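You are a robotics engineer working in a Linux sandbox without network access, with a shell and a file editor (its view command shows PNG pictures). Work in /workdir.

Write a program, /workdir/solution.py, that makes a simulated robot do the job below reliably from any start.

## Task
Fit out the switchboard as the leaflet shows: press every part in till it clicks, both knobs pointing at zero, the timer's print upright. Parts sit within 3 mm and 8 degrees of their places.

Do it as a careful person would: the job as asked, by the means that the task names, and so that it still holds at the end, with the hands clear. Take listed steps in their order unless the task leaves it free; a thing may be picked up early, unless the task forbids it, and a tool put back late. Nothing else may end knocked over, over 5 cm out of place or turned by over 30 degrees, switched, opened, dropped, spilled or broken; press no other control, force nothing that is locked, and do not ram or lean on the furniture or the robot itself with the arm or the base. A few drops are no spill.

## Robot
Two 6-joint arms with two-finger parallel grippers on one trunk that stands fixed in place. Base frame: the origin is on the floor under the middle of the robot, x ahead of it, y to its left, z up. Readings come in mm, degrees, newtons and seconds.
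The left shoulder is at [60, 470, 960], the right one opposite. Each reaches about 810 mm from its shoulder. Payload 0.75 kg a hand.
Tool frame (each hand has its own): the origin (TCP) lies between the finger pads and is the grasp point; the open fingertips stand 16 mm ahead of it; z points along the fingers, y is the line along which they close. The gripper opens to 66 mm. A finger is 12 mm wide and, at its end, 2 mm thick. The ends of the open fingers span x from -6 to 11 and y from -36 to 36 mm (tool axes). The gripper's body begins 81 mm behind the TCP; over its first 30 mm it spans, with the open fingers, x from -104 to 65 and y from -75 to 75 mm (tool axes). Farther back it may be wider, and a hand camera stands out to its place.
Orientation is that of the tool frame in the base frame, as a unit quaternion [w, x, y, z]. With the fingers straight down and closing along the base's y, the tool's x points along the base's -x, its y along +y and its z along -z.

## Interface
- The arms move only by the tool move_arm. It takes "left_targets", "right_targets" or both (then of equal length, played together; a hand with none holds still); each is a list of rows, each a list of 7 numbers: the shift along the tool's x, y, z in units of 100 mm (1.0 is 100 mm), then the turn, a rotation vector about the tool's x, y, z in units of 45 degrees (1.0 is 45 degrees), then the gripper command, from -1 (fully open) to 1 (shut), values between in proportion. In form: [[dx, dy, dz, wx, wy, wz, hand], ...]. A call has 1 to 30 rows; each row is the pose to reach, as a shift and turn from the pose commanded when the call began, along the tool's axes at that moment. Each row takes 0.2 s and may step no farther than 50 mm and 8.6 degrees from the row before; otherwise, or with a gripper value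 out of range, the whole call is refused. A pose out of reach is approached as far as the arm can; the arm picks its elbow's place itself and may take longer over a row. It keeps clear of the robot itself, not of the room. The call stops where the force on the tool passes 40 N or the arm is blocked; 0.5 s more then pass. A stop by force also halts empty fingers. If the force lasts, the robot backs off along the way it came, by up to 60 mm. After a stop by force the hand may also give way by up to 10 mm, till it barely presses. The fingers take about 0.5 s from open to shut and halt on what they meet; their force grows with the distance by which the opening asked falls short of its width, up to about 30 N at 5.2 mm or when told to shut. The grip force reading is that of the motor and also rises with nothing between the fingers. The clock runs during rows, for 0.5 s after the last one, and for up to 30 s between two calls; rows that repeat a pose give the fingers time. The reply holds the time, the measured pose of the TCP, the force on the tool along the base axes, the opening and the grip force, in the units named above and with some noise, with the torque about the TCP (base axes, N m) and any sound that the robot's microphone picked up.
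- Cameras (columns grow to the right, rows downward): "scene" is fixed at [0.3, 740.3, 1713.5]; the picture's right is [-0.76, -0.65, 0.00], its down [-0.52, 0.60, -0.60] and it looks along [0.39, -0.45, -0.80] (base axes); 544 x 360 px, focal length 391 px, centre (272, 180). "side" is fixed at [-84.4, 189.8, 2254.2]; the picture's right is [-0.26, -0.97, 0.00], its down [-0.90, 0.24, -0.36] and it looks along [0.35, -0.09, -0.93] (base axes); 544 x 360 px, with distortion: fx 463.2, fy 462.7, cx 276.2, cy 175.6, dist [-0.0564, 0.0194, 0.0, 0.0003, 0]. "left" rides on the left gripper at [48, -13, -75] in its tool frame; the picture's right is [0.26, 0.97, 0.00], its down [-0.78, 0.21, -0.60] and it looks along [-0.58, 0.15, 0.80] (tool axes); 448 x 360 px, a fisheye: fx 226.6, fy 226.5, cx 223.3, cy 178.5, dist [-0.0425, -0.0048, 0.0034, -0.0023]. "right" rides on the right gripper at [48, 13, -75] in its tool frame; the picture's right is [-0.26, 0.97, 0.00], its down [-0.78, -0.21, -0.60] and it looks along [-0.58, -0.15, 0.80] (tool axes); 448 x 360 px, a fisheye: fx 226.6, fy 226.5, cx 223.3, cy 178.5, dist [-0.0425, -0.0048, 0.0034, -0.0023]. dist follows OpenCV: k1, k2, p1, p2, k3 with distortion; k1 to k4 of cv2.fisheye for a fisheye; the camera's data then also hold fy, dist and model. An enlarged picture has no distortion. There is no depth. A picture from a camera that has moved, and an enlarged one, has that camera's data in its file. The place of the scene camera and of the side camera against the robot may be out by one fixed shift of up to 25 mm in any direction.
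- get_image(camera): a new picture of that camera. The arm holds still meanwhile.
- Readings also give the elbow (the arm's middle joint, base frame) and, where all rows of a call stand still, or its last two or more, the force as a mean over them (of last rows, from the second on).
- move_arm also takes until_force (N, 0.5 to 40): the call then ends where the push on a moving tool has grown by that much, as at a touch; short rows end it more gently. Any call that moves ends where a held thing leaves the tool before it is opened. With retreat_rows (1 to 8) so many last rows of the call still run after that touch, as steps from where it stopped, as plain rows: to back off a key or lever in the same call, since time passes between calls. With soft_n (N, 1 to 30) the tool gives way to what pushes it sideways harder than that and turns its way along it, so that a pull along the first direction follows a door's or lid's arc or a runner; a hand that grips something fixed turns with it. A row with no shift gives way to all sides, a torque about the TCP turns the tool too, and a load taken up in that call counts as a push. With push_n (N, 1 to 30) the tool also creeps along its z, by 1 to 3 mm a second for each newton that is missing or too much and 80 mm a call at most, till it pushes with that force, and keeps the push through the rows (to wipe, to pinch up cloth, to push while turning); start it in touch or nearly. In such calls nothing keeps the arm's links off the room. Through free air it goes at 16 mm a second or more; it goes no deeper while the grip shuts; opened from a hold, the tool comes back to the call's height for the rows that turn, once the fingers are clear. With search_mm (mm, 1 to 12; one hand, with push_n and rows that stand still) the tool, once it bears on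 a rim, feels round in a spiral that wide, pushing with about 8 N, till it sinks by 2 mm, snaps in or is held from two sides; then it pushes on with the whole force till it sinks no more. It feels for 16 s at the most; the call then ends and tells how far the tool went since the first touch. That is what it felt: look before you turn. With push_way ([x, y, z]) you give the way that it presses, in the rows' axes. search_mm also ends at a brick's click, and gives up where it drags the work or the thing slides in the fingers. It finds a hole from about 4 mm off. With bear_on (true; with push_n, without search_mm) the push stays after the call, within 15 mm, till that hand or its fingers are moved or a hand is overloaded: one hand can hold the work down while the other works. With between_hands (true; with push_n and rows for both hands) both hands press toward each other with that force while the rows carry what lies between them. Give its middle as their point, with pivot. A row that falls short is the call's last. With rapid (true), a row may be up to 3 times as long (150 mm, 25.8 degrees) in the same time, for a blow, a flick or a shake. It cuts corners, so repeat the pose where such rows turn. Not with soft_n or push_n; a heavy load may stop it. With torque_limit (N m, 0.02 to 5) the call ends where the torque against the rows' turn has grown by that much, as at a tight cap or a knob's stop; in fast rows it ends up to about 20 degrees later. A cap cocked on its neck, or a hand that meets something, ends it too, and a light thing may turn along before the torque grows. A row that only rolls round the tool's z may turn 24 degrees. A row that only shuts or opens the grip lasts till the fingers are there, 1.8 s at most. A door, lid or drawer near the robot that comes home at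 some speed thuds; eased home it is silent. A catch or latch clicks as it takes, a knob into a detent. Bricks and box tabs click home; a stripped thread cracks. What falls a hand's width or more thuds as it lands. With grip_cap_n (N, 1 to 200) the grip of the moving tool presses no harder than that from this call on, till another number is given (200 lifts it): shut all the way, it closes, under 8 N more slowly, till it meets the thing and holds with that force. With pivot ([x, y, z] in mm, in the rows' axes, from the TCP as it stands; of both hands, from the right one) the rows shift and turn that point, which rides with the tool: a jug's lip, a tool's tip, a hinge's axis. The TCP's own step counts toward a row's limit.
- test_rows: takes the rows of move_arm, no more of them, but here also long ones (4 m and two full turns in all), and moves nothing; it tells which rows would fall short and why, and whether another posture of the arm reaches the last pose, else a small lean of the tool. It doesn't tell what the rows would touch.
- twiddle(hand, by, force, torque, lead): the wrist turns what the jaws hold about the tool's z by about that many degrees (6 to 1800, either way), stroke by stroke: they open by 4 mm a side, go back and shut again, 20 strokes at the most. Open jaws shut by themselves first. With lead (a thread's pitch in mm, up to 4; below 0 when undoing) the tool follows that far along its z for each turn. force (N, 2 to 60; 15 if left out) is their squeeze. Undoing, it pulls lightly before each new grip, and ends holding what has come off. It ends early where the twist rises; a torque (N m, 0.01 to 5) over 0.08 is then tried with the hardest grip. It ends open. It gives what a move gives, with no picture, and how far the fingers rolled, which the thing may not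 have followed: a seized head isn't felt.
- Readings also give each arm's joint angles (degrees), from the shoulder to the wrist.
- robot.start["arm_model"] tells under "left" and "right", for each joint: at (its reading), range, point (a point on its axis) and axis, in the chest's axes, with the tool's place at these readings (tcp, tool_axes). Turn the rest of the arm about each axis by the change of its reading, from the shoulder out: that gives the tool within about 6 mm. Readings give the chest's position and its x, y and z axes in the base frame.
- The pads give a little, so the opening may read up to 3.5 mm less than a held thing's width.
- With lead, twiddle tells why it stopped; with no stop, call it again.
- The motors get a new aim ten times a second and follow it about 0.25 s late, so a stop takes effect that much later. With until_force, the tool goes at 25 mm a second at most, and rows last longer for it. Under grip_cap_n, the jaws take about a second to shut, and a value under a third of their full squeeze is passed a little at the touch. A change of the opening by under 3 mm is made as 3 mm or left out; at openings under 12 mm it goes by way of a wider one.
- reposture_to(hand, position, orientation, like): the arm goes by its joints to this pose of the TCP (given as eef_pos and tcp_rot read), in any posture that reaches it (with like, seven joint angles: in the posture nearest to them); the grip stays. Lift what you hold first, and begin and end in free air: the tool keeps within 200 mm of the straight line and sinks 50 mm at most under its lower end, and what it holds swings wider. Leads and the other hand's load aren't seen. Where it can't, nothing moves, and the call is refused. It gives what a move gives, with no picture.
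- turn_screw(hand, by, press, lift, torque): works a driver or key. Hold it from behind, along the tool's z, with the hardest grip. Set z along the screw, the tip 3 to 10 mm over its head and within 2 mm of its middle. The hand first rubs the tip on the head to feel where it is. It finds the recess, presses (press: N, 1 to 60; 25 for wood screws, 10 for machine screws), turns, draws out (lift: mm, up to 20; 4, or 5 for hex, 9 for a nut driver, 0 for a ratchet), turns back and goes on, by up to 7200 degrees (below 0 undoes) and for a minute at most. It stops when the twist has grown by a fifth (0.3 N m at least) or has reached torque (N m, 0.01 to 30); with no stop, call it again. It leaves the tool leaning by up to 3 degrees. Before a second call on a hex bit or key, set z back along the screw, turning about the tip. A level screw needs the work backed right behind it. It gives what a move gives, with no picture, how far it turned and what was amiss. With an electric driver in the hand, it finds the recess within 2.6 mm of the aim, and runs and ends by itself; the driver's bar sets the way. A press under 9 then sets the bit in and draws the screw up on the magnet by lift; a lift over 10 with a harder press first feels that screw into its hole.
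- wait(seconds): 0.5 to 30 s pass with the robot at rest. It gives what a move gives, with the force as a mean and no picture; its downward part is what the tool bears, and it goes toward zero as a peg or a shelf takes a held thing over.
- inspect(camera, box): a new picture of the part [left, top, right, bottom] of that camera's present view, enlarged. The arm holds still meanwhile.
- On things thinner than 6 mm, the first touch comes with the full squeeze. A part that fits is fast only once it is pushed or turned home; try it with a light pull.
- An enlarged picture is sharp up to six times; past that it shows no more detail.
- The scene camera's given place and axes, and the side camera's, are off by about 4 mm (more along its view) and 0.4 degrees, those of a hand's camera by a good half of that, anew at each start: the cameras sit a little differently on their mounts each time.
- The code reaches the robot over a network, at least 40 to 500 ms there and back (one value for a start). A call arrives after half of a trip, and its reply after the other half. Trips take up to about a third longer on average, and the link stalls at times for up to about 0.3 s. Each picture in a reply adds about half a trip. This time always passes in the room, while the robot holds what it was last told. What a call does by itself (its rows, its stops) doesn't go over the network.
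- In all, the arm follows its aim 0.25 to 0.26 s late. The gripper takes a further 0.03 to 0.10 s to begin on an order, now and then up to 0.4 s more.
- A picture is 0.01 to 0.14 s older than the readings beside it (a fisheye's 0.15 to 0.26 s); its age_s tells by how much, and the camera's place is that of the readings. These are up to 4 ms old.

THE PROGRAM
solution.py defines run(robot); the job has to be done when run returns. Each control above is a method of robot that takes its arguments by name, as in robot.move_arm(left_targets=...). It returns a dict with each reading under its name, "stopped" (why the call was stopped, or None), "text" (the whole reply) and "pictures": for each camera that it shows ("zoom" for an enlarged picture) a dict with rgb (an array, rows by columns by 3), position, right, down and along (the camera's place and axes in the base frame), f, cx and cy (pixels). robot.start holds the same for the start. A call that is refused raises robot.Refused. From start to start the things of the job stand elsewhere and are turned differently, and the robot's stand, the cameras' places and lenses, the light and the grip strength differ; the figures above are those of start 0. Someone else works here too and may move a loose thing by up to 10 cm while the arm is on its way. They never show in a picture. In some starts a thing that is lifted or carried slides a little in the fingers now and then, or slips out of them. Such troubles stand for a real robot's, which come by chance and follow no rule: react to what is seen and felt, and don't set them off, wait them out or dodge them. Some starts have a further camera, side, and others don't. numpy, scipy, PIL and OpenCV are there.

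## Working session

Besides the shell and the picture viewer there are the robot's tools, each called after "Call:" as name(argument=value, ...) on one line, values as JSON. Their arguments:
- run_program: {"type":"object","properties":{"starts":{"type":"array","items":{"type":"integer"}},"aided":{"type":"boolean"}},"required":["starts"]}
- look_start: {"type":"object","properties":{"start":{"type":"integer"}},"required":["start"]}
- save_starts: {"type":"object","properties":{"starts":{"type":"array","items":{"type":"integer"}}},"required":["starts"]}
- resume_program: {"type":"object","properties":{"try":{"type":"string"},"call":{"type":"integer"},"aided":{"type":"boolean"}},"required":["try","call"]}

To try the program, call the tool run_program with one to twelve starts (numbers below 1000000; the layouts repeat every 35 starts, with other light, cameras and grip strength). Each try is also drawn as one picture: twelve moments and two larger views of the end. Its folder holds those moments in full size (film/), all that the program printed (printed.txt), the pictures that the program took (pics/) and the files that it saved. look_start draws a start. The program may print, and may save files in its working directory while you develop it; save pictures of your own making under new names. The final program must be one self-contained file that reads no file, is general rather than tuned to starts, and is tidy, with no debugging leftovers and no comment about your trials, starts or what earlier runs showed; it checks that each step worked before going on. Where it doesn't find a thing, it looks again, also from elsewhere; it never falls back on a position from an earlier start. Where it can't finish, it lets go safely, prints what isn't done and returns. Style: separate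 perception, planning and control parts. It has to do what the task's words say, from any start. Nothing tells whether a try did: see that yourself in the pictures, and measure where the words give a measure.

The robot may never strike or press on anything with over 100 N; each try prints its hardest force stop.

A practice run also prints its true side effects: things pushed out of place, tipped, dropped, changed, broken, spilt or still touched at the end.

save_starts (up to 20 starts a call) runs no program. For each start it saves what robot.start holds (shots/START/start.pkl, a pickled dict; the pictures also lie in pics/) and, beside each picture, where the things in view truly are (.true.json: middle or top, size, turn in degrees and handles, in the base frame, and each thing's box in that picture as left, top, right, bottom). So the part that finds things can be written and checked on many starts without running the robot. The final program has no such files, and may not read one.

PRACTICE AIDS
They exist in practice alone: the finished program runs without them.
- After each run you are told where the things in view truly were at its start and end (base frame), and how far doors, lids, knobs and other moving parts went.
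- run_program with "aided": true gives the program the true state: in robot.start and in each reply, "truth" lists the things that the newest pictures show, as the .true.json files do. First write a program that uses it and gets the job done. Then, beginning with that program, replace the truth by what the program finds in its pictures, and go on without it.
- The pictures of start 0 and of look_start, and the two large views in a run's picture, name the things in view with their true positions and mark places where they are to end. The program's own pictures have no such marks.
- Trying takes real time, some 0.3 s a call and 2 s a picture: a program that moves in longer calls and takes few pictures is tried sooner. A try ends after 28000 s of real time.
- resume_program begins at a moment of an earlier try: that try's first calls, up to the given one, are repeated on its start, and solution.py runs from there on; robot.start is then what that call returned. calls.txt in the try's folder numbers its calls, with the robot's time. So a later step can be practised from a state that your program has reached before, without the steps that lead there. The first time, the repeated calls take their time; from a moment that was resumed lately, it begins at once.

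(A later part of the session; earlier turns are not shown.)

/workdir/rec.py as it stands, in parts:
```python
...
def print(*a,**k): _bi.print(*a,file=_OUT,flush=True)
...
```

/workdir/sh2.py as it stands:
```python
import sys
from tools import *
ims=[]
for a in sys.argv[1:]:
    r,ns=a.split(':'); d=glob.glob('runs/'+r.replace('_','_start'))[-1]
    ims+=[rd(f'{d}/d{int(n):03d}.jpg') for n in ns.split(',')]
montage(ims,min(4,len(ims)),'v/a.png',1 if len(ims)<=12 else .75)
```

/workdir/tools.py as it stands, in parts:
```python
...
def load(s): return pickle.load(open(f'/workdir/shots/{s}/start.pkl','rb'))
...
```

```bash
cd /workdir; cat > ins.py <<'EOF'
import sys,re,glob
for f in sorted(sum((glob.glob('runs/'+a+'*/out.txt') for a in sys.argv[1].split(',')),[])):
    cur=None; out=[]
    for l in open(f):
        if l.startswith('=='):
            if cur and len(cur)>1: out.append(cur)
            m=re.match(r'== (.*) (left|right) stops (\d).*width (\d+) z (\[.*\])',l); cur=['%s %s %s w%s s%s'%(f[5:-8].replace('start',''),m[1][:6],m[2][0],m[4],m[3])]
            continue
        if cur is None: continue
        v=re.findall(r'\[([^\]]*)\]',l); s=l.strip()
        num=lambda i:[float(x) for x in v[i].split()]
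        if s.startswith('down'): cur.append('| D%.1f'%num(0)[2])
        elif s.startswith('rub'): cur.append('%.1f'%num(0)[2])
        elif s.startswith('trial'): cur.append('%s%.1f'%('T' if s.split()[1].endswith('/0') else 'S',num(0)[2]))
        elif s.startswith('push'): cur.append('p%s:%.1f'%(s.split()[1],num(0)[2]))
        elif s.startswith('stands'): x=num(0); cur.append('(in %.1f/%.0f)'%(x[2],(x[3]**2+x[4]**2)**.5))
        elif s.startswith('heard'): cur.append(s[6:].upper())
        elif s.startswith('RESULT'): cur.append(s[7:].replace('True','Y').replace('False','N').replace(' ','')+'\n      ')
        elif s.startswith('press'): cur.append('PRESS')
        elif ' held ' in s and s.startswith('['):
            x=num(1); d=sum(a*a for a in x[:3])**.5; r=sum(a*a for a in x[3:])**.5
            if d>1.5 or r>3: cur.append('{#%s %.1f/%.0f}'%(v[0].split()[0],d,r))
        elif ' seat ' in s and s.startswith('['): cur.append('(s%s z%.1f r%.0f)'%(s.split('seat')[1].split()[0],num(1)[2],num(1)[5]))
        elif 'TROUBLE' in s: cur.append('TROUBLE<%s>'%s[8:34])
    if cur and len(cur)>1: out.append(cur)
    for c in out:
        if len(sys.argv)<3 or sys.argv[2] in c[0]: print(' '.join(c))
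EOF
python ins.py 024 | cut -c1-330
```

```text
024_14 porcel l w58 s1 TROUBLE<the fingers didn't shut on>
024_14 porcel l w18 s0 {#23 2.6/1} | D0.9 1.2 1.2 0.5 -3.9 T-5.5 (in 6.0/0) YY
       {#28 1.2/3} | D2.7 2.6 2.2 2.1 -1.9 -2.7 T-6.6 {#29 1.2/3} (in 5.6/3) YY
       | D0.8 0.7 0.3 -0.1 -2.1 -5.4 T-5.8 (in 6.5/1) YY
       {#32 1.7/3} | D1.4 1.4 0.4 -2.6 T-6.4 (in 5.3/1) YY
       | D0.9 0.5 1.0 -3.3 T-6.1 (in 5.7/1) p12:4.4 SNAP p16:0.8
024_14 small  r w32 s0 {#41 1.7/2} | D-2.7 T-3.7 T-5.9 (in 5.9/0) YY
       TROUBLE<stopped in row 7 (right ha>
024_14 small  r w32 s0 | D0.4 -2.6 T-4.8 (in 7.3/0) YY
       TROUBLE<stopped in row 7 (right ha>
024_14 small  r w14 s0 | D-0.2 -1.6 -4.8 T-7.3 (in 4.5/0) YY
       {#66 2.2/4} | D-1.6 -1.6 -1.3 -1.3 -4.9 T-9.3 (in 3.1/0) YY
       | D3.8 -1.6 -1.7 -2.1 -2.2 -2.9 T-7.1 {#69 1.6/2} (in 5.7/2) YY
       TROUBLE<out of reach c452>
024_14 relay r w29 s0 | D0.0 -0.4 -2.4 T-2.5 (in 5.6/0) YY
       | D0.3 0.1 0.1 0.2 -1.7 -1.8 -2.2 T-2.4 (in 5.7/0) YY
       | D0.9 0.3 0.1 0.1 0.2 -0.5 -0.5 -0.7 T-0.7 T-0.9 S-1.1 T-1.2 S-4.0 (in 5.4/0) YY
       | D1.7 -0.4 -1.4 -1.4 -1.8 -2.2 -2.1 -2.2 T-3.0 (in 4.7/2) YY
       | D1.1 -0.5 -1.6 -2.2 T-2.2 (in 6.1/0) p12:5.1 p16:4.1 p20:2.1 SNAP p23:0.2
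024_14 red le l w23 s0 {#90 2.0/0} | D-1.1 -3.4 T-5.8 (in 3.9/1) YY
       | D-1.0 -1.3 -1.9 -2.2 -2.1 -2.3 T-3.9 T-8.7 (in 1.6/0) YY
       | D-1.5 -1.6 -1.5 -1.7 -2.6 T-3.2 T-3.6 S-9.5 (in 1.4/1) YY
       | D-1.7 -3.3 T-3.5 T-4.1 S-7.2 (in 2.9/1) YY
       | D0.7 -3.1 T-4.1 T-4.2 S-5.7 (in 4.6/1) YY
       | D1.8 -3.1 T-3.2 T-3.3 S-6.2 (in 4.3/0) YY
       | D-3.4 T-5.6 (in 4.8/2) YY
       {#107 2.3/1} | D-1.5 -2.0 -4.2 T-7.6 {#108 3.7/1} (in 4.5/1) p12:4.2 p16:3.2 p20:2.7 p23:2.7 PRESS (s0.36 z-1.7 r-0) p8:6.3 p16:5.9 p22:5.9 p26:6.0 p30:6.0 p33:6.0 p38:5.9
024_14 red le l w23 s1 (s0.65 z2.0 r-0)
024_14 red le l w23 s0 | D-0.9 -2.0 -2.5 T-8.0 (in 1.9/0) YY
       | D-1.8 -2.0 -1.9 -2.1 -2.2 T-2.5 T-8.1 (in 1.7/0) YY
       | D-1.2 -1.2 -1.7 -3.2 T-8.1 (in 1.5/1) YY
       | D-1.3 -1.8 -4.6 T-7.5 (in 2.4/0) YY
       | D-1.6 -2.2 -5.8 T-8.1 (in 2.3/1) YY
       | D0.4 -3.1 T-8.1 (in 2.4/2) YY
       | D-0.9 -2.8 T-3.9 T-7.6 (in 2.8/1) YY
       {#130 1.5/0} | D-2.9 T-3.0 T-3.2 S-4.6 T-6.4 {#131 2.0/0} (in 5.0/0) p12:3.4 p16:3.4 p20:3.3 p23:1.2 PRESS (s0.39 z-0.8 r-0) p8:6.2 p16:5.0 p22:4.9 p26:4.9 p30:4.8 p33:4.8 p38:4.8
024_14 red le l w23 s1 (s0.19 z-0.2 r-0) TROUBLE<the fingers didn't shut on>
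024_14 yellow l w23 s0 {#144 4.2/1} TROUBLE<the part lies wrongly in t>
024_14 yellow l w23 s0 | D-0.4 -0.9 -1.4 -5.8 T-8.2 (in 1.7/1) YY
       | D-1.5 -1.4 -2.1 -2.3 T-3.0 T-8.7 (in 1.4/0) YY
       | D0.3 -2.2 T-8.1 (in 1.8/0) YY
       | D-1.1 -1.2 -2.5 T-7.4 (in 2.6/0) YY
       | D1.2 -0.7 -3.1 T-8.2 (in 1.6/0) YY
       | D-1.5 -2.9 T-2.9 T-8.9 (in 1.0/0) YY
       | D1.5 -2.7 T-7.2 (in 2.7/0) YY
       | D-1.9 -2.5 T-4.0 T-7.2 (in 2.6/0) p12:2.7 p16:2.6 p20:2.5 p23:2.3 PRESS (s0.88 z1.3 r-0) p8:2.0 p16:1.3 SNAP p22:0.5
024_14 green  r w23 s0 | D1.2 -2.0 -2.6 T-6.3 (in 3.7/0) YY
       | D-0.8 -2.5 T-6.6 (in 3.4/0) YY
       | D-0.8 -2.3 T-2.8 T-9.2 (in 0.9/0) YY
       | D-2.3 T-3.3 T-8.5 (in 2.2/0) YY
       | D-0.3 -2.3 T-2.5 T-5.1 (in 5.0/1) YY
       | D-0.1 -0.9 -4.3 T-7.7 (in 2.4/1) YY
       {#190 1.5/1} | D-2.7 T-2.6 T-2.8 S-4.0 T-5.1 {#191 2.0/4} (in 6.1/4) YY
       | D-0.8 -1.6 -5.4 T-6.9 {#193 2.9/1} (in 4.3/1) p12:4.1 p16:3.6 p20:3.4 p23:2.2 PRESS (s0.41 z-1.8 r-0) p8:3.8 p16:3.7 p22:3.7 p26:3.6 p30:3.4 p33:3.3
024_14 green  r w23 s1 (s0.48 z-2.5 r-0)
024_14 green  r w23 s0 | D-2.7 T-3.1 T-9.4 {#202 0.9/3} (in 0.7/3) YY
       {#203 1.1/3} | D3.0 -2.1 -4.2 T-7.3 (in 2.5/0) YY
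       {#205 2.2/6} | D-2.1 -7.2 T-9.6 {#206 2.9/7} (in 1.4/7) YY
       | D-0.1 -1.2 -1.2 -1.4 -4.1 T-9.5 {#208 1.7/2} (in 1.3/2) YY
       {#209 2.7/5} | D1.1 -2.7 T-3.2 T-3.4 S-3.3 T-3.4 S-3.4 T-3.5 NN
       | D0.9 -1.4 -2.5 T-2.8 T-3.0 S-2.9 T-3.1 S-3.2 T-3.3 NN
       | D-2.8 T-3.1 T-3.4 S-7.1 {#212 3.2/2} (in 4.2/2) YY
       {#213 0.5/3} | D2.5 2.6 2.5 2.5 2.5 2.1 1.8 1.4 | D0.6 -0.7 -1.0 -1.0 -2.1 -2.6 T-7.3 {#215 2.2/1} (in 3.2/0) p12:2.4 p16:2.3 p20:2.3 p23:2.1 PRESS (s0.82 z-0.0 r0) p8:1.5 p16:1.1 SNAP p22:0.1
024_15 porcel r w58 s0 | D-1.5 -3.8 T-5.3 (in 6.6/0) YY
       | D1.0 1.0 0.9 0.9 0.8 -0.1 -3.7 T-7.1 (in 5.1/0) YY
       | D0.7 -2.6 T-6.1 (in 5.8/0) YY
       | D0.3 -0.0 0.1 -3.4 T-7.3 (in 4.6/1) YY
       | D1.1 -4.2 T-6.0 TROUBLE<the part isn't held as it >
024_15 porcel r w18 s0 | D0.1 0.0 -2.6 T-4.0 T-7.4 (in 4.5/0) YY
       | D-4.7 T-5.2 {#50 4.5/2} (in 2.8/1) YY
       TROUBLE<stopped in row 2 (right ha> TROUBLE<in recovery stopped in row>
024_15 porcel l w28 s1 TROUBLE<the fingers didn't shut on>
024_15 porcel l w12 s1 TROUBLE<the fingers didn't shut on>
024_15 small  r w44 s0 | D-0.6 -0.7 -3.3 T-5.1 (in 6.8/0) YY
       {#172 2.0/2} | D-0.3 -0.3 -0.5 -0.8 -1.3 -1.9 -2.4 T-4.2 T-7.0 (in 5.1/1) YY
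       | D-2.7 T-5.4 (in 6.1/1) YY
       | D-0.7 -0.8 -0.7 -0.6 -2.2 -3.6 T-5.5 (in 6.5/2) YY
       | D-2.1 -3.9 T-7.0 (in 5.2/1) p12:2.8 SNAP p16:-0.8
024_15 relay r w29 s0 {#183 3.0/2} | D-0.4 -0.9 -2.5 T-2.7 (in 5.8/1) YY
       | D-0.1 -0.1 -1.4 -2.1 -2.2 T-2.4 (in 6.0/0) YY
       | D0.5 -0.0 -1.1 -1.9 -2.0 -2.3 T-3.0 (in 5.2/1) YY
       | D0.3 0.0 -1.0 -1.6 -1.9 -2.1 -2.1 -2.1 T-3.2 (in 4.9/0) YY
       | D-0.4 -1.4 -2.2 T-2.3 (in 6.3/1) p12:4.6 p16:3.1 SNAP p20:-0.4
024_15 red le l w23 s0 {#198 2.0/0} | D-1.5 -1.6 -1.4 -1.6 -1.5 -2.0 -2.9 T-5.5 (in 4.9/1) YY
       | D-2.1 -2.3 T-2.3 T-2.5 S-3.1 T-3.4 S-4.4 T-9.8 {#201 2.2/1} (in 1.4/1) YY
       | D-0.7 -1.4 -1.4 -1.3 -1.4 -1.2 -1.4 -1.4 T-2.0 T-2.5 S-8.0 (in 2.3/0) YY
       | D0.4 -1.3 -1.2 -1.7 -2.3 T-3.2 T-8.9 (in 1.1/0) YY
       | D-0.7 -1.1 -1.3 -1.3 -1.3 -2.1 -2.6 T-5.2 (in 4.6/1) YY
       | D0.0 -1.3 -2.7 T-5.4 (in 4.2/0) YY
       | D-0.0 -1.4 -1.4 -1.4 -1.5 -1.9 -2.9 T-5.3 (in 4.7/1) YY
       | D-1.0 -0.8 -1.6 -2.3 T-5.8 (in 4.0/1) p12:0.9 p16:0.6 SNAP p20:-0.2
024_15 yellow r w23 s0 | D-3.3 T-3.6 T-3.8 S-7.4 (in 2.6/0) YY
       | D-1.4 -2.9 T-7.5 (in 2.6/0) YY
       | D0.0 -2.4 T-2.5 T-2.6 S-2.4 T-2.5 S-2.5 T-2.6 NN
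       | D1.2 -1.8 -1.6 -1.8 -2.0 -3.3 T-6.5 (in 2.9/0) YY
       | D-2.3 T-2.3 T-2.4 S-3.3 T-4.9 S-9.4 (in 0.7/0) YY
       | D2.2 -2.5 T-2.8 T-2.9 S-2.9 T-3.0 S-3.2 T-3.1 NN
       | D-1.4 -3.0 T-3.8 T-9.9 (in -0.3/1) YY
       {#230 1.6/1} | D-1.5 -2.1 -3.1 T-6.1 (in 3.5/0) p12:-0.5 SNAP p16:-1.5
024_15 green  r w23 s0 | D-2.0 -2.4 T-7.5 (in 2.5/0) YY
       | D-1.1 -1.6 -2.2 T-5.7 (in 4.5/0) YY
       | D-1.5 -6.1 T-8.2 (in 1.8/0) YY
       | D-1.7 -1.8 -2.2 T-2.6 T-8.2 (in 2.0/0) YY
       | D-0.3 -2.4 T-3.2 T-8.4 (in 1.5/0) YY
       | D-0.9 -1.8 -1.8 -2.2 -2.3 T-6.1 {#247 0.6/3} (in 4.1/3) YY
       {#248 0.6/3} | D-0.2 -1.5 -4.5 T-8.1 (in 1.9/0) YY
       | D-1.5 -3.6 T-8.0 (in 1.6/2) p12:0.4 p16:0.2 p20:0.1 p23:0.0 SNAP
```

```bash
cd /workdir; python sh2.py 024_14:89,107,108,109,130,131,132,134,193,194,195,196 | tail -1; awk '/^\[107 /{f=1} /^\[112 /{f=0} f' runs/024_start14/out.txt | cut -c1-140; python - <<'EOF'
import pickle
D={e['n']:e for e in pickle.load(open('/workdir/runs/024_start14/D.pkl','rb'))}
for n,k in ((107,'red'),(108,'red'),(109,'red'),(110,'red'),(130,'red'),(131,'red'),(132,'red'),(133,'red'),(192,'green'),(193,'green'),(194,'green'),(195,'green')):
    print(n,D[n]['name'],[(t['centre'],t['tilt']) for t in D[n]['truth'] if k in t['name']])
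EOF
```

```text
[107 c708]    held 21.4 0.53 [-0.5 -1.7 -1.5  0.7 -0.2 -0. ]
    over [-3.1 -0.7  1. ]
    down [ 1.1  1.1 -1.5] [-10.3   8.5   1.6]
    rub -1.2 0.0 1.5 [ 1.1 -2.3 -2. ] [8.7 4.1 9.1]
    rub -0.5 -0.9 1.5 [-0.4  1.6 -4.2] [-4.8 -1.2  4.7]
    trial 5/0 [-0.4  1.3 -7.6] [-8.1  8.   6.5]
[108 c717]    held 21.4 0.56 [ 0.8  2.9  2.2 -0.7  0.2  0. ]
    stands [1.3 3.9 4.5 0.2 0.6 0.2]
    push 12 [0.3 0.2 4.2] [-7.8  9.2 15.3]
    push 16 [-0.   0.2  3.2] [ 6.1 -3.2 18.2]
    push 20 [0.  0.2 2.7] [-4.6  5.5 19.5]
    push 23 [0.1 0.2 2.7] [ 2.9 -0.9 24.8]
  press left [ 0.3 -0.2 -0.9]
    board 0.63 [-0.9  0.1 -0.1  0.1  0.  -0.1]
[109 c727]    seat 0.36 [-0.2 -0.8 -1.7 -0.2  0.2 -0. ]
    push 8 [ 0.3 -0.8  6.3] [-2.8  2.7  9.7]
    push 16 [ 0.2 -1.1  5.9] [ 1.3  0.  16.9]
    push 22 [ 0.2 -1.1  5.9] [-1.8  2.7 20.3]
    push 26 [ 0.  -0.9  6. ] [-5.1  6.5 22.7]
    push 30 [ 0.2 -0.9  6. ] [ 4.9 -4.6 30.6]
    push 33 [ 0.1 -0.9  6. ] [ 0.3  1.  30.9]
    push 38 [ 0.2 -0.9  5.9] [ 8.4 -7.1 37.8]
       []
== red lens left stops 1 rough doubtful cost 4.3 width 23 z [ 0.3 -0.3 -0.9] t=1168
    board 0.60 [-0.9  0.4  0.3 -0.1 -0.3 -0.2]
[110 c748]    seat 0.65 [-0.7  1.4  2.  -1.8  0.  -0. ]
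    at pick [-0.2 -0.8  0.1] [ 2.2 -3.2  2.2]
    width 21.6 23
    put [-2.1 -0.7  0. ] [-2.3  0.5  6.5]
    put [-2.  -0.8 -0.1] [-2.8  1.3 10.9]
[111 c772]  study red lens left [397.4 307.2 749.7] 0.81 err [-0.2 -1.8 -3.1] tilt 0/0 True
== red lens left stops 0   cost 0.6 width 23 z [-0.3 -0.3 -0.9] t=1206
107 held 0.53 [([503.0, 30.0, 814.0], 24)]
108 held 0.56 [([501.0, 34.0, 800.0], 22)]
109 seat 0.36 [([501.0, 34.0, 799.0], 28)]
110 seat 0.65 [([503.0, 33.0, 799.0], 20)]
130 held 0.57 [([503.0, 32.0, 808.0], 9)]
131 held 0.50 [([501.0, 34.0, 800.0], 22)]
132 seat 0.39 [([501.0, 34.0, 799.0], 28)]
133 seat 0.19 [([461.0, 137.0, 752.0], 122)]
192 held 0.43 [([505.0, -70.0, 810.0], 23)]
193 held 0.47 [([502.0, -68.0, 799.0], 22)]
194 seat 0.41 [([502.0, -68.0, 799.0], 23)]
195 seat 0.48 [([502.0, -68.0, 799.0], 23)]
```

View /workdir/v/a.png

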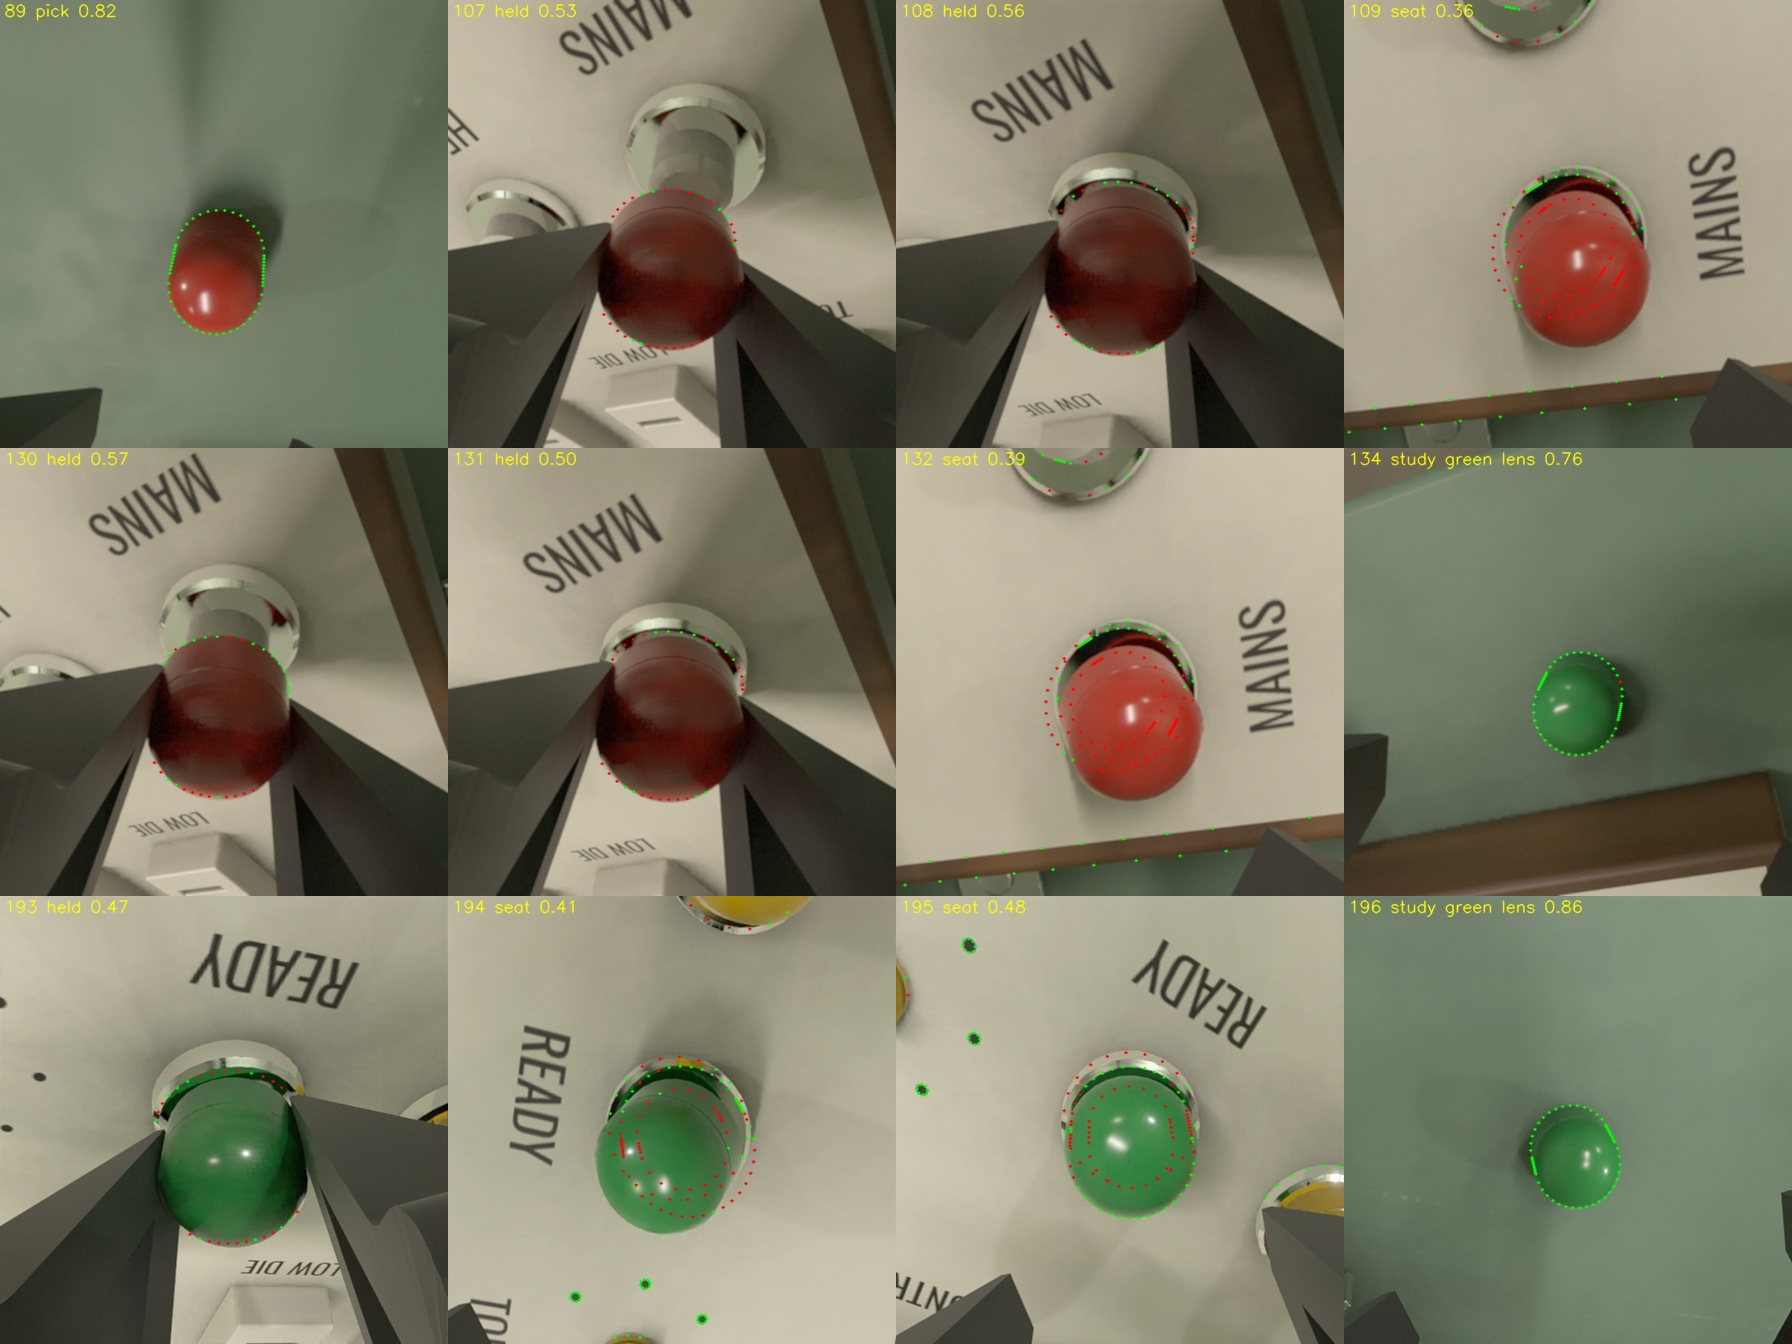

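```bash
cd /workdir; cat > tl.py <<'EOF'
import sys,re,glob,pickle,numpy as np
# truth tilt against estimated tilt at every held picture
for d in sorted(sum((glob.glob('runs/'+a+'*') for a in sys.argv[1].split(',')),[])):
    D={e['n']:e for e in pickle.load(open(d+'/D.pkl','rb'))}; cur=None; out=[]
    for l in open(d+'/out.txt'):
        s=l.strip()
        if l.startswith('=='):
            m=re.match(r'== (.*) (left|right) stops (\d).*width (\d+) z (\[.*\])',l); name=m[1]; cur=['%s %s w%s %s'%(d[5:].replace('start',''),m[1][:6],m[4],m[5].replace(' ',''))]
            if m[3]=='0' and (len(sys.argv)<3 or sys.argv[2] in name): out.append(cur)
        m=re.match(r'\[(\d+) c\d+\]\s+held',s)
        if m:
            e=D[int(m[1])]; T=e['T'][0]; ts=[t for t in e['truth'] if name in t['name'].replace('lamp ','')]
            if ts:
                t=min(ts,key=lambda t:np.linalg.norm(T[:3,3]-t['centre'])); est=np.degrees(np.arccos(min(T[2,2],1)))
                if est<40: cur.append('%d/%.0f'%(t['tilt'],est))
        if s.startswith('rub'): cur.append('.')
        if s.startswith('trial'): cur.append({'5/0':'t','9/0':'T'}.get(s.split()[1],'S'))
        if s.startswith('RESULT'): cur.append('|')
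    for c in out: print(' '.join(c).replace('. .','..').replace('. .','..'))
EOF
python tl.py 024; grep -h grip_force -r runs/024_start14/calls.txt | head -3; python - <<'EOF'
import pickle,glob,numpy as np
for d in sorted(glob.glob('/workdir/runs/02[34]*')):
    st,log=pickle.load(open(d+'/log.pkl','rb'))
    g=[x[3][s+'_grip_force'] for x in log if isinstance(x[3],dict) for s in ('left','right') if s+'_opening' in x[3] and 20<x[3][s+'_opening']<23]
    print(d[-12:],np.median(g))
EOF
```

```text
024_14 porcel w18 [0.80.-0.7] 3/2 3/2 1/1 2/1 .... t 1/1 | 6/3 ..... t 2/2 | 2/2 ..... t 2/0 | 5/3 ... t 2/0 | 2/1 ... t 1/0
024_14 small  w32 [-0.0.8-0.7] 1/1 1/1 t T 0/1 |
024_14 small  w32 [-0.0.8-0.6]
024_14 small  w32 [-0.0.8-0.6] 1/1 1/1 . t 1/0 |
024_14 small  w14 [-0.50.-0.9] 1/0 1/1 0/1 0/1 1/0 .. t 1/1 | 5/4 .... t 1/1 | 1/2 ..... t 2/3 |
024_14 relay w29 [-0.0.8-0.7] 2/1 1/1 .. t 1/0 | 1/1 ...... t 2/0 | 2/1 ....... t T S T S 7/0 | 4/2 ....... t 0/2 | 2/1 ... t 2/1
024_14 red le w23 [-0.1-0.4-0.9] 0/1 1/0 1/1 1/1 . t 1/1 | 1/1 ..... t T 3/0 | 4/1 .... t T S 6/1 | 5/1 . t T S 15/1 | 14/1 . t T S 18/1 | 19/1 . t T S 24/0 | 24/2 t 22/2 | 24/1 .. t 22/0
024_14 red le w23 [-0.3-0.3-0.9] 0/1 1/1 1/1 1/0 .. t 1/0 | 1/0 .... t T 7/0 | 7/1 ... t 7/1 | 8/0 .. t 8/0 | 7/0 .. t 7/1 | 6/1 . t 6/2 | 3/3 . t T 11/1 | 9/0 t T S T 22/0
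024_14 yellow w23 [-0.3-0.3-0.9] 0/1 0/1
024_14 yellow w23 [0.10.4-0.9] 0/1 0/1 1/1 1/1 0/0 ... t 1/1 | 1/0 ... t T 6/0 | 6/0 . t 2/0 | 2/0 .. t 2/0 | 2/0 .. t 3/0 | 3/0 . t T 5/0 | 5/0 . t 5/0 | 5/0 . t T 15/0
024_14 green  w23 [0.40.2-0.9] 0/1 0/1 1/1 1/0 .. t 1/0 | 1/0 . t 1/0 | 1/0 . t T 1/0 | 1/0 t T 10/1 | 9/1 . t T 13/1 | 14/1 .. t 9/1 | 8/1 t T S T 18/4 | 23/1 .. t 22/1
024_14 green  w23 [-0.1-0.2-1.] 0/1 1/1 1/1 1/0 t T 8/3 | 11/2 .. t 12/0 | 12/6 . t 6/7 | 13/1 .... t 8/2 | 8/5 . t T S T S T | 4/1 .. t T S T S T | 4/1 t T S 24/2 | 26/3 ....... 23/2 ..... t 1/0
024_15 porcel w58 [0.-0.7-0.8] 0/0 0/1 2/1 2/1 0/0 . t 1/1 | 1/0 ...... t 1/1 | 1/0 . t 2/1 | 6/1 ... t 6/0 | 8/2 . t 7/0
024_15 porcel w18 [0.70.-0.8] 1/1 2/1 1/1 1/0 .. t T 1/0 | 3/2 t 5/1 | 7/1
024_15 small  w44 [-0.0.7-0.7] 1/1 1/1 .. t 1/1 | 0/1 ...... t T 1/1 | 1/1 t 1/1 | 2/1 ..... t 2/2 | 1/1 . t 2/1
024_15 relay w29 [-0.0.8-0.6] 3/3 1/1 .. t 0/1 | 0/0 .... t 1/0 | 2/1 ..... t 1/1 | 1/0 ....... t 1/0 | 1/1 .. t 1/1
024_15 red le w23 [0.40.1-0.9] 0/0 0/0 3/1 4/0 ...... t 3/0 | 2/1 . t T S T S T 1/1 | 0/1 ....... t T S 0/0 | 0/1 .... t T 0/0 | 1/1 ...... t 0/1 | 0/1 .. t 1/0 | 1/0 ...... t 1/1 | 0/0 ... t 1/1
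024_15 yellow w23 [0.2-0.1-1.] 0/0 0/1 0/1 1/0 t T S 1/0 | 1/0 . t 0/0 | 1/0 . t T S T S T | 2/0 ..... t 1/0 | 2/0 t T S T S 3/0 | 2/0 . t T S T S T | 2/0 . t T 2/1 | 1/1 .. t 1/1
024_15 green  w23 [0.20.4-0.9] 0/0 0/1 0/0 1/0 . t 0/0 | 1/0 .. t 1/0 | 1/0 . t 0/0 | 1/0 .. t T 2/0 | 2/1 . t T 2/0 | 3/0 .... t 3/3 | 0/3 .. t 3/0 | 3/2 . t 1/2
s/023_start1 30.0
/023_start13 28.0
/023_start14 28.1
/023_start15 32.9
s/023_start7 32.0
s/023_start8 33.0
/024_start14 28.0
/024_start15 33.0
```

```bash
cd /workdir; awk '/^\[50 /{f=1} /^== small/{f=0} f' runs/024_start15/out.txt | cut -c1-170 | head -50; echo ......; awk '/^\[69 /{f=1} /^== relay/{f=0} f' runs/024_start14/out.txt | cut -c1-170 | head -30;  awk '/^\[42 /{f=1} /^\[46 /{f=0} f' runs/024_start14/out.txt | cut -c1-170 | head -30
```

```text
[50 c277]    held 17.0 0.56 [ 2.   0.1 -4.   0.   1.5  0. ]
    stands [-0.5 -0.4  2.8 -0.6  1.3  0.2]
  RESULT True True
[51 c280]    held 17.2 0.52 [ 0.6 -0.   0.1 -0.  -1.5 -0. ]
  TRIAL porcelain fuse [ 0.8 -1.6  0. ]
       []
  TROUBLE stopped in row 2 (right hand): the force on the tool passed its limit at 40 N (the readings are from after the stop); the commanded pose is now the measured one
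       []
  TROUBLE in recovery stopped in row 4 (right hand): the force on the tool passed its limit at 40 N (the readings are from after the stop); the commanded pose is now the 
[52 c291]  study porcelain fuse right [540.9 -24.4 760.8] 0.00 err [-48.  -15.8 -50.2] tilt 0/17 True
[53 c307]  study porcelain fuse right [ 495.5 -337.8  754. ] 0.06 err [ -71.5 -292.6  -54.1] tilt 100/17 True
[54 c310]  study porcelain fuse left [499.1  35.6 754. ] 0.23 err [-61.2  33.7 -59.1] tilt 101/17 True
[55 c312]  study porcelain fuse left [866.9  60.2 754. ] 0.16 err [218.7 -24.9   0.4] tilt 89/90 True
[56 c315]  study porcelain fuse right [ 701.7 -338.7  754. ] 0.28 err [ 161.5 -290.5  -52.4] tilt 2/17 True
[57 c318]  study porcelain fuse right [699.1 -56.  754. ] 0.29 err [ 69.1 -89.2   7.7] tilt 0/90 True
[58 c321]  study porcelain fuse left [703.2  57.8 754. ] 0.38 err [ 69.5 -20.    6.2] tilt 2/90 True
[59 c324]  study porcelain fuse right [703.2  57.8 754. ] 0.32 err [ 66.8 -19.4   9.1] tilt 0/90 True
[60 c326]  study porcelain fuse right [ 699.2 -124.8  754. ] 0.26 err [  70.4 -161.9    9.1] tilt 0/90 True
[61 c328]  study porcelain fuse right [ 699.2 -237.9  754. ] 0.27 err [ 157.8 -193.1  -48.8] tilt 0/17 True
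[62 c330]  study porcelain fuse right [ 699.2 -181.4  754. ] 0.28 err [ 158.1 -139.4  -51.7] tilt 0/17 True
[63 c333]  study porcelain fuse left [656.5  72.8 754. ] 0.80 err [-4.2  0.4 -2.4] tilt 89/90 True
[64 c335]  study porcelain fuse left [815.2  62.6 754. ] 0.15 err [199.2 -25.3  -1. ] tilt 89/90 True
[65 c338]  study porcelain fuse right [703.2 -99.6 754. ] 0.28 err [  70.5 -128.7    8. ] tilt 1/90 True
[66 c341]  study porcelain fuse left [920.9 301.3 754. ] 0.06 err [286.5 275.3  -0.4] tilt 100/90 True
[67 c361]  study porcelain fuse left [492.7  27.8 754. ] 0.20 err [-62.6  33.9 -58.6] tilt 100/17 True
[68 c364]  study porcelain fuse right [ 499.3 -341.4  754. ] 0.07 err [ -74.5 -295.8  -48.5] tilt 0/17 True
[69 c367]  study porcelain fuse right [ 880.3 -351.1  754. ] 0.30 err [ 239.7 -371.9   -1.6] tilt 89/90 True
[70 c370]  study porcelain fuse left [650.   77.9 754. ] 0.80 err [-4.2  1.1 -2.8] tilt 90/90 True
[71 c373]  study porcelain fuse right [699.  -38.4 754. ] 0.31 err [ 69.2 -69.9   6.3] tilt 0/90 True
[72 c376]  study porcelain fuse right [ 701.7 -339.9  754. ] 0.24 err [ 160.2 -291.1  -49.1] tilt 0/17 True
[73 c378]  study porcelain fuse right [647.5 -45.8 754. ] 0.08 err [ 56.6 -35.7 -56. ] tilt 100/17 True
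[74 c381]  study porcelain fuse left [699.2  52.5 754. ] 0.38 err [ 68.8 -19.5   7.5] tilt 2/90 True
[75 c384]  study porcelain fuse right [699.2  52.5 754. ] 0.32 err [ 67.4 -22.1   7.3] tilt 0/90 True
[76 c386]  study porcelain fuse right [ 701.6 -128.5  754. ] 0.27 err [  71.5 -160.9    5.3] tilt 1/90 True
[77 c389]  study porcelain fuse left [921.9 302.4 754. ] 0.06 err [291.1 276.4  -3.2] tilt 90/90 True
[78 c391]  study porcelain fuse left [920.5 251.8 754. ] 0.00 err [303.3 185.8   7.8] tilt 0/90 True
[79 c394]  study porcelain fuse right [ 699.1 -185.8  754. ] 0.28 err [ 158.8 -141.1  -52.9] tilt 0/17 True
[80 c397]  study porcelain fuse left [654.1  25.  754. ] 0.50 err [-4.3 -1.8 -4.5] tilt 100/90 True
[81 c400]  study porcelain fuse right [654.1  25.  754. ] 0.44 err [-5.4 -7.1 11.4] tilt 1/90 True
[82 c403]  study porcelain fuse left [654.1  25.  754. ] 0.50 err [-5.2 -6.4  0.5] tilt 91/90 True
[83 c406]  study porcelain fuse right [700.8 -11.9 754. ] 0.30 err [ 68.2 -41.9   7.5] tilt 0/90 True
[84 c408]  study porcelain fuse right [ 699.2 -234.2  754. ] 0.27 err [ 157.3 -190.1  -47.3] tilt 1/17 True
[85 c410]  study porcelain fuse right [ 699.2 -263.7  754. ] 0.28 err [ 159.3 -219.3  -50.8] tilt 1/17 True
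[86 c412]  study porcelain fuse right [699.2 -86.6 754. ] 0.29 err [  70.1 -118.3    8.2] tilt 0/90 True
[87 c414]  study porcelain fuse right [ 701.7 -290.7  754. ] 0.26 err [ 159.9 -249.2  -49.9] tilt 1/17 True
[88 c429]  study porcelain fuse left [499.1  34.6 754. ] 0.22 err [-62.9  34.4 -57. ] tilt 100/17 True
[89 c431]  study porcelain fuse left [867.9  61.7 754. ] 0.40 err [194.2   4.6   7.9] tilt 0/90 True
[90 c433]  study porcelain fuse left [867.9  61.7 754. ] 0.18 err [205.3  -7.2   8.3] tilt 179/90 True
[91 c436]  study porcelain fuse right [ 493.1 -339.2  754. ] 0.06 err [ -71.8 -292.8  -55.6] tilt 89/17 True
[92 c439]  study porcelain fuse left [651.6  76.3 754. ] 0.79 err [-4.6  0.8 -2.7] tilt 89/90 True
......
[69 c451]    held 13.0 0.58 [-1.   0.   1.2  0.   2.2 -0. ]
    stands [-0.5 -0.5  5.7  0.3  2.3  0.1]
  RESULT True True
  TROUBLE out of reach c452
    put [-1.  0. -2.] [-6.5 -5.2  2.5]
    put [ 0.3  1.1 -2. ] [-8.  -6.8  5.7]
    put [ 0.5  1.3 -2. ] [-4.4 -3.8  8.5]
[70 c470]  study small fuse right [ 402.5 -222.2  760.3] 0.79 err [-1.5 -1.1 -1.5] tilt 0/0 True
[42 c285]    held 31.0 0.85 [0. 0. 0. 0. 0. 0.]
      travel miss [ 0.1 -2.2  1.1 -0.4  0.  -0.3]
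[43 c288]    held 31.0 0.82 [0. 0. 0. 0. 0. 0.]
[44 c292]    held 31.0 0.83 [0. 0. 0. 0. 0. 0.]
    board 0.64 [-1.4 -0.7 -0.5 -0.1 -0.3  0. ]
  TRIAL small fuse [-0.  0.  0.]
    over [-3.2 -0.4  0.4]
    down [-0.4  0.4 -2.7] [-19.5  -8.1   4.2]
    trial 5/0 [-0.1  0.  -3.7] [-13.9  -5.    6.7]
    trial 9/0 [ 0.1 -0.2 -5.9] [5.4 3.  9.4]
[45 c301]    held 31.0 0.79 [0. 0. 0. 0. 0. 0.]
    stands [ 0.5 -0.4  5.9 -0.3 -0.1  0.1]
  RESULT True True
       []
  TROUBLE stopped in row 7 (right hand): the force on the tool passed its limit at 40 N (the readings are from after the stop); the commanded pose is now the measured one
    put [ 0.7 -0.1  3.8] [-8.8 -3.9 15.2]
```

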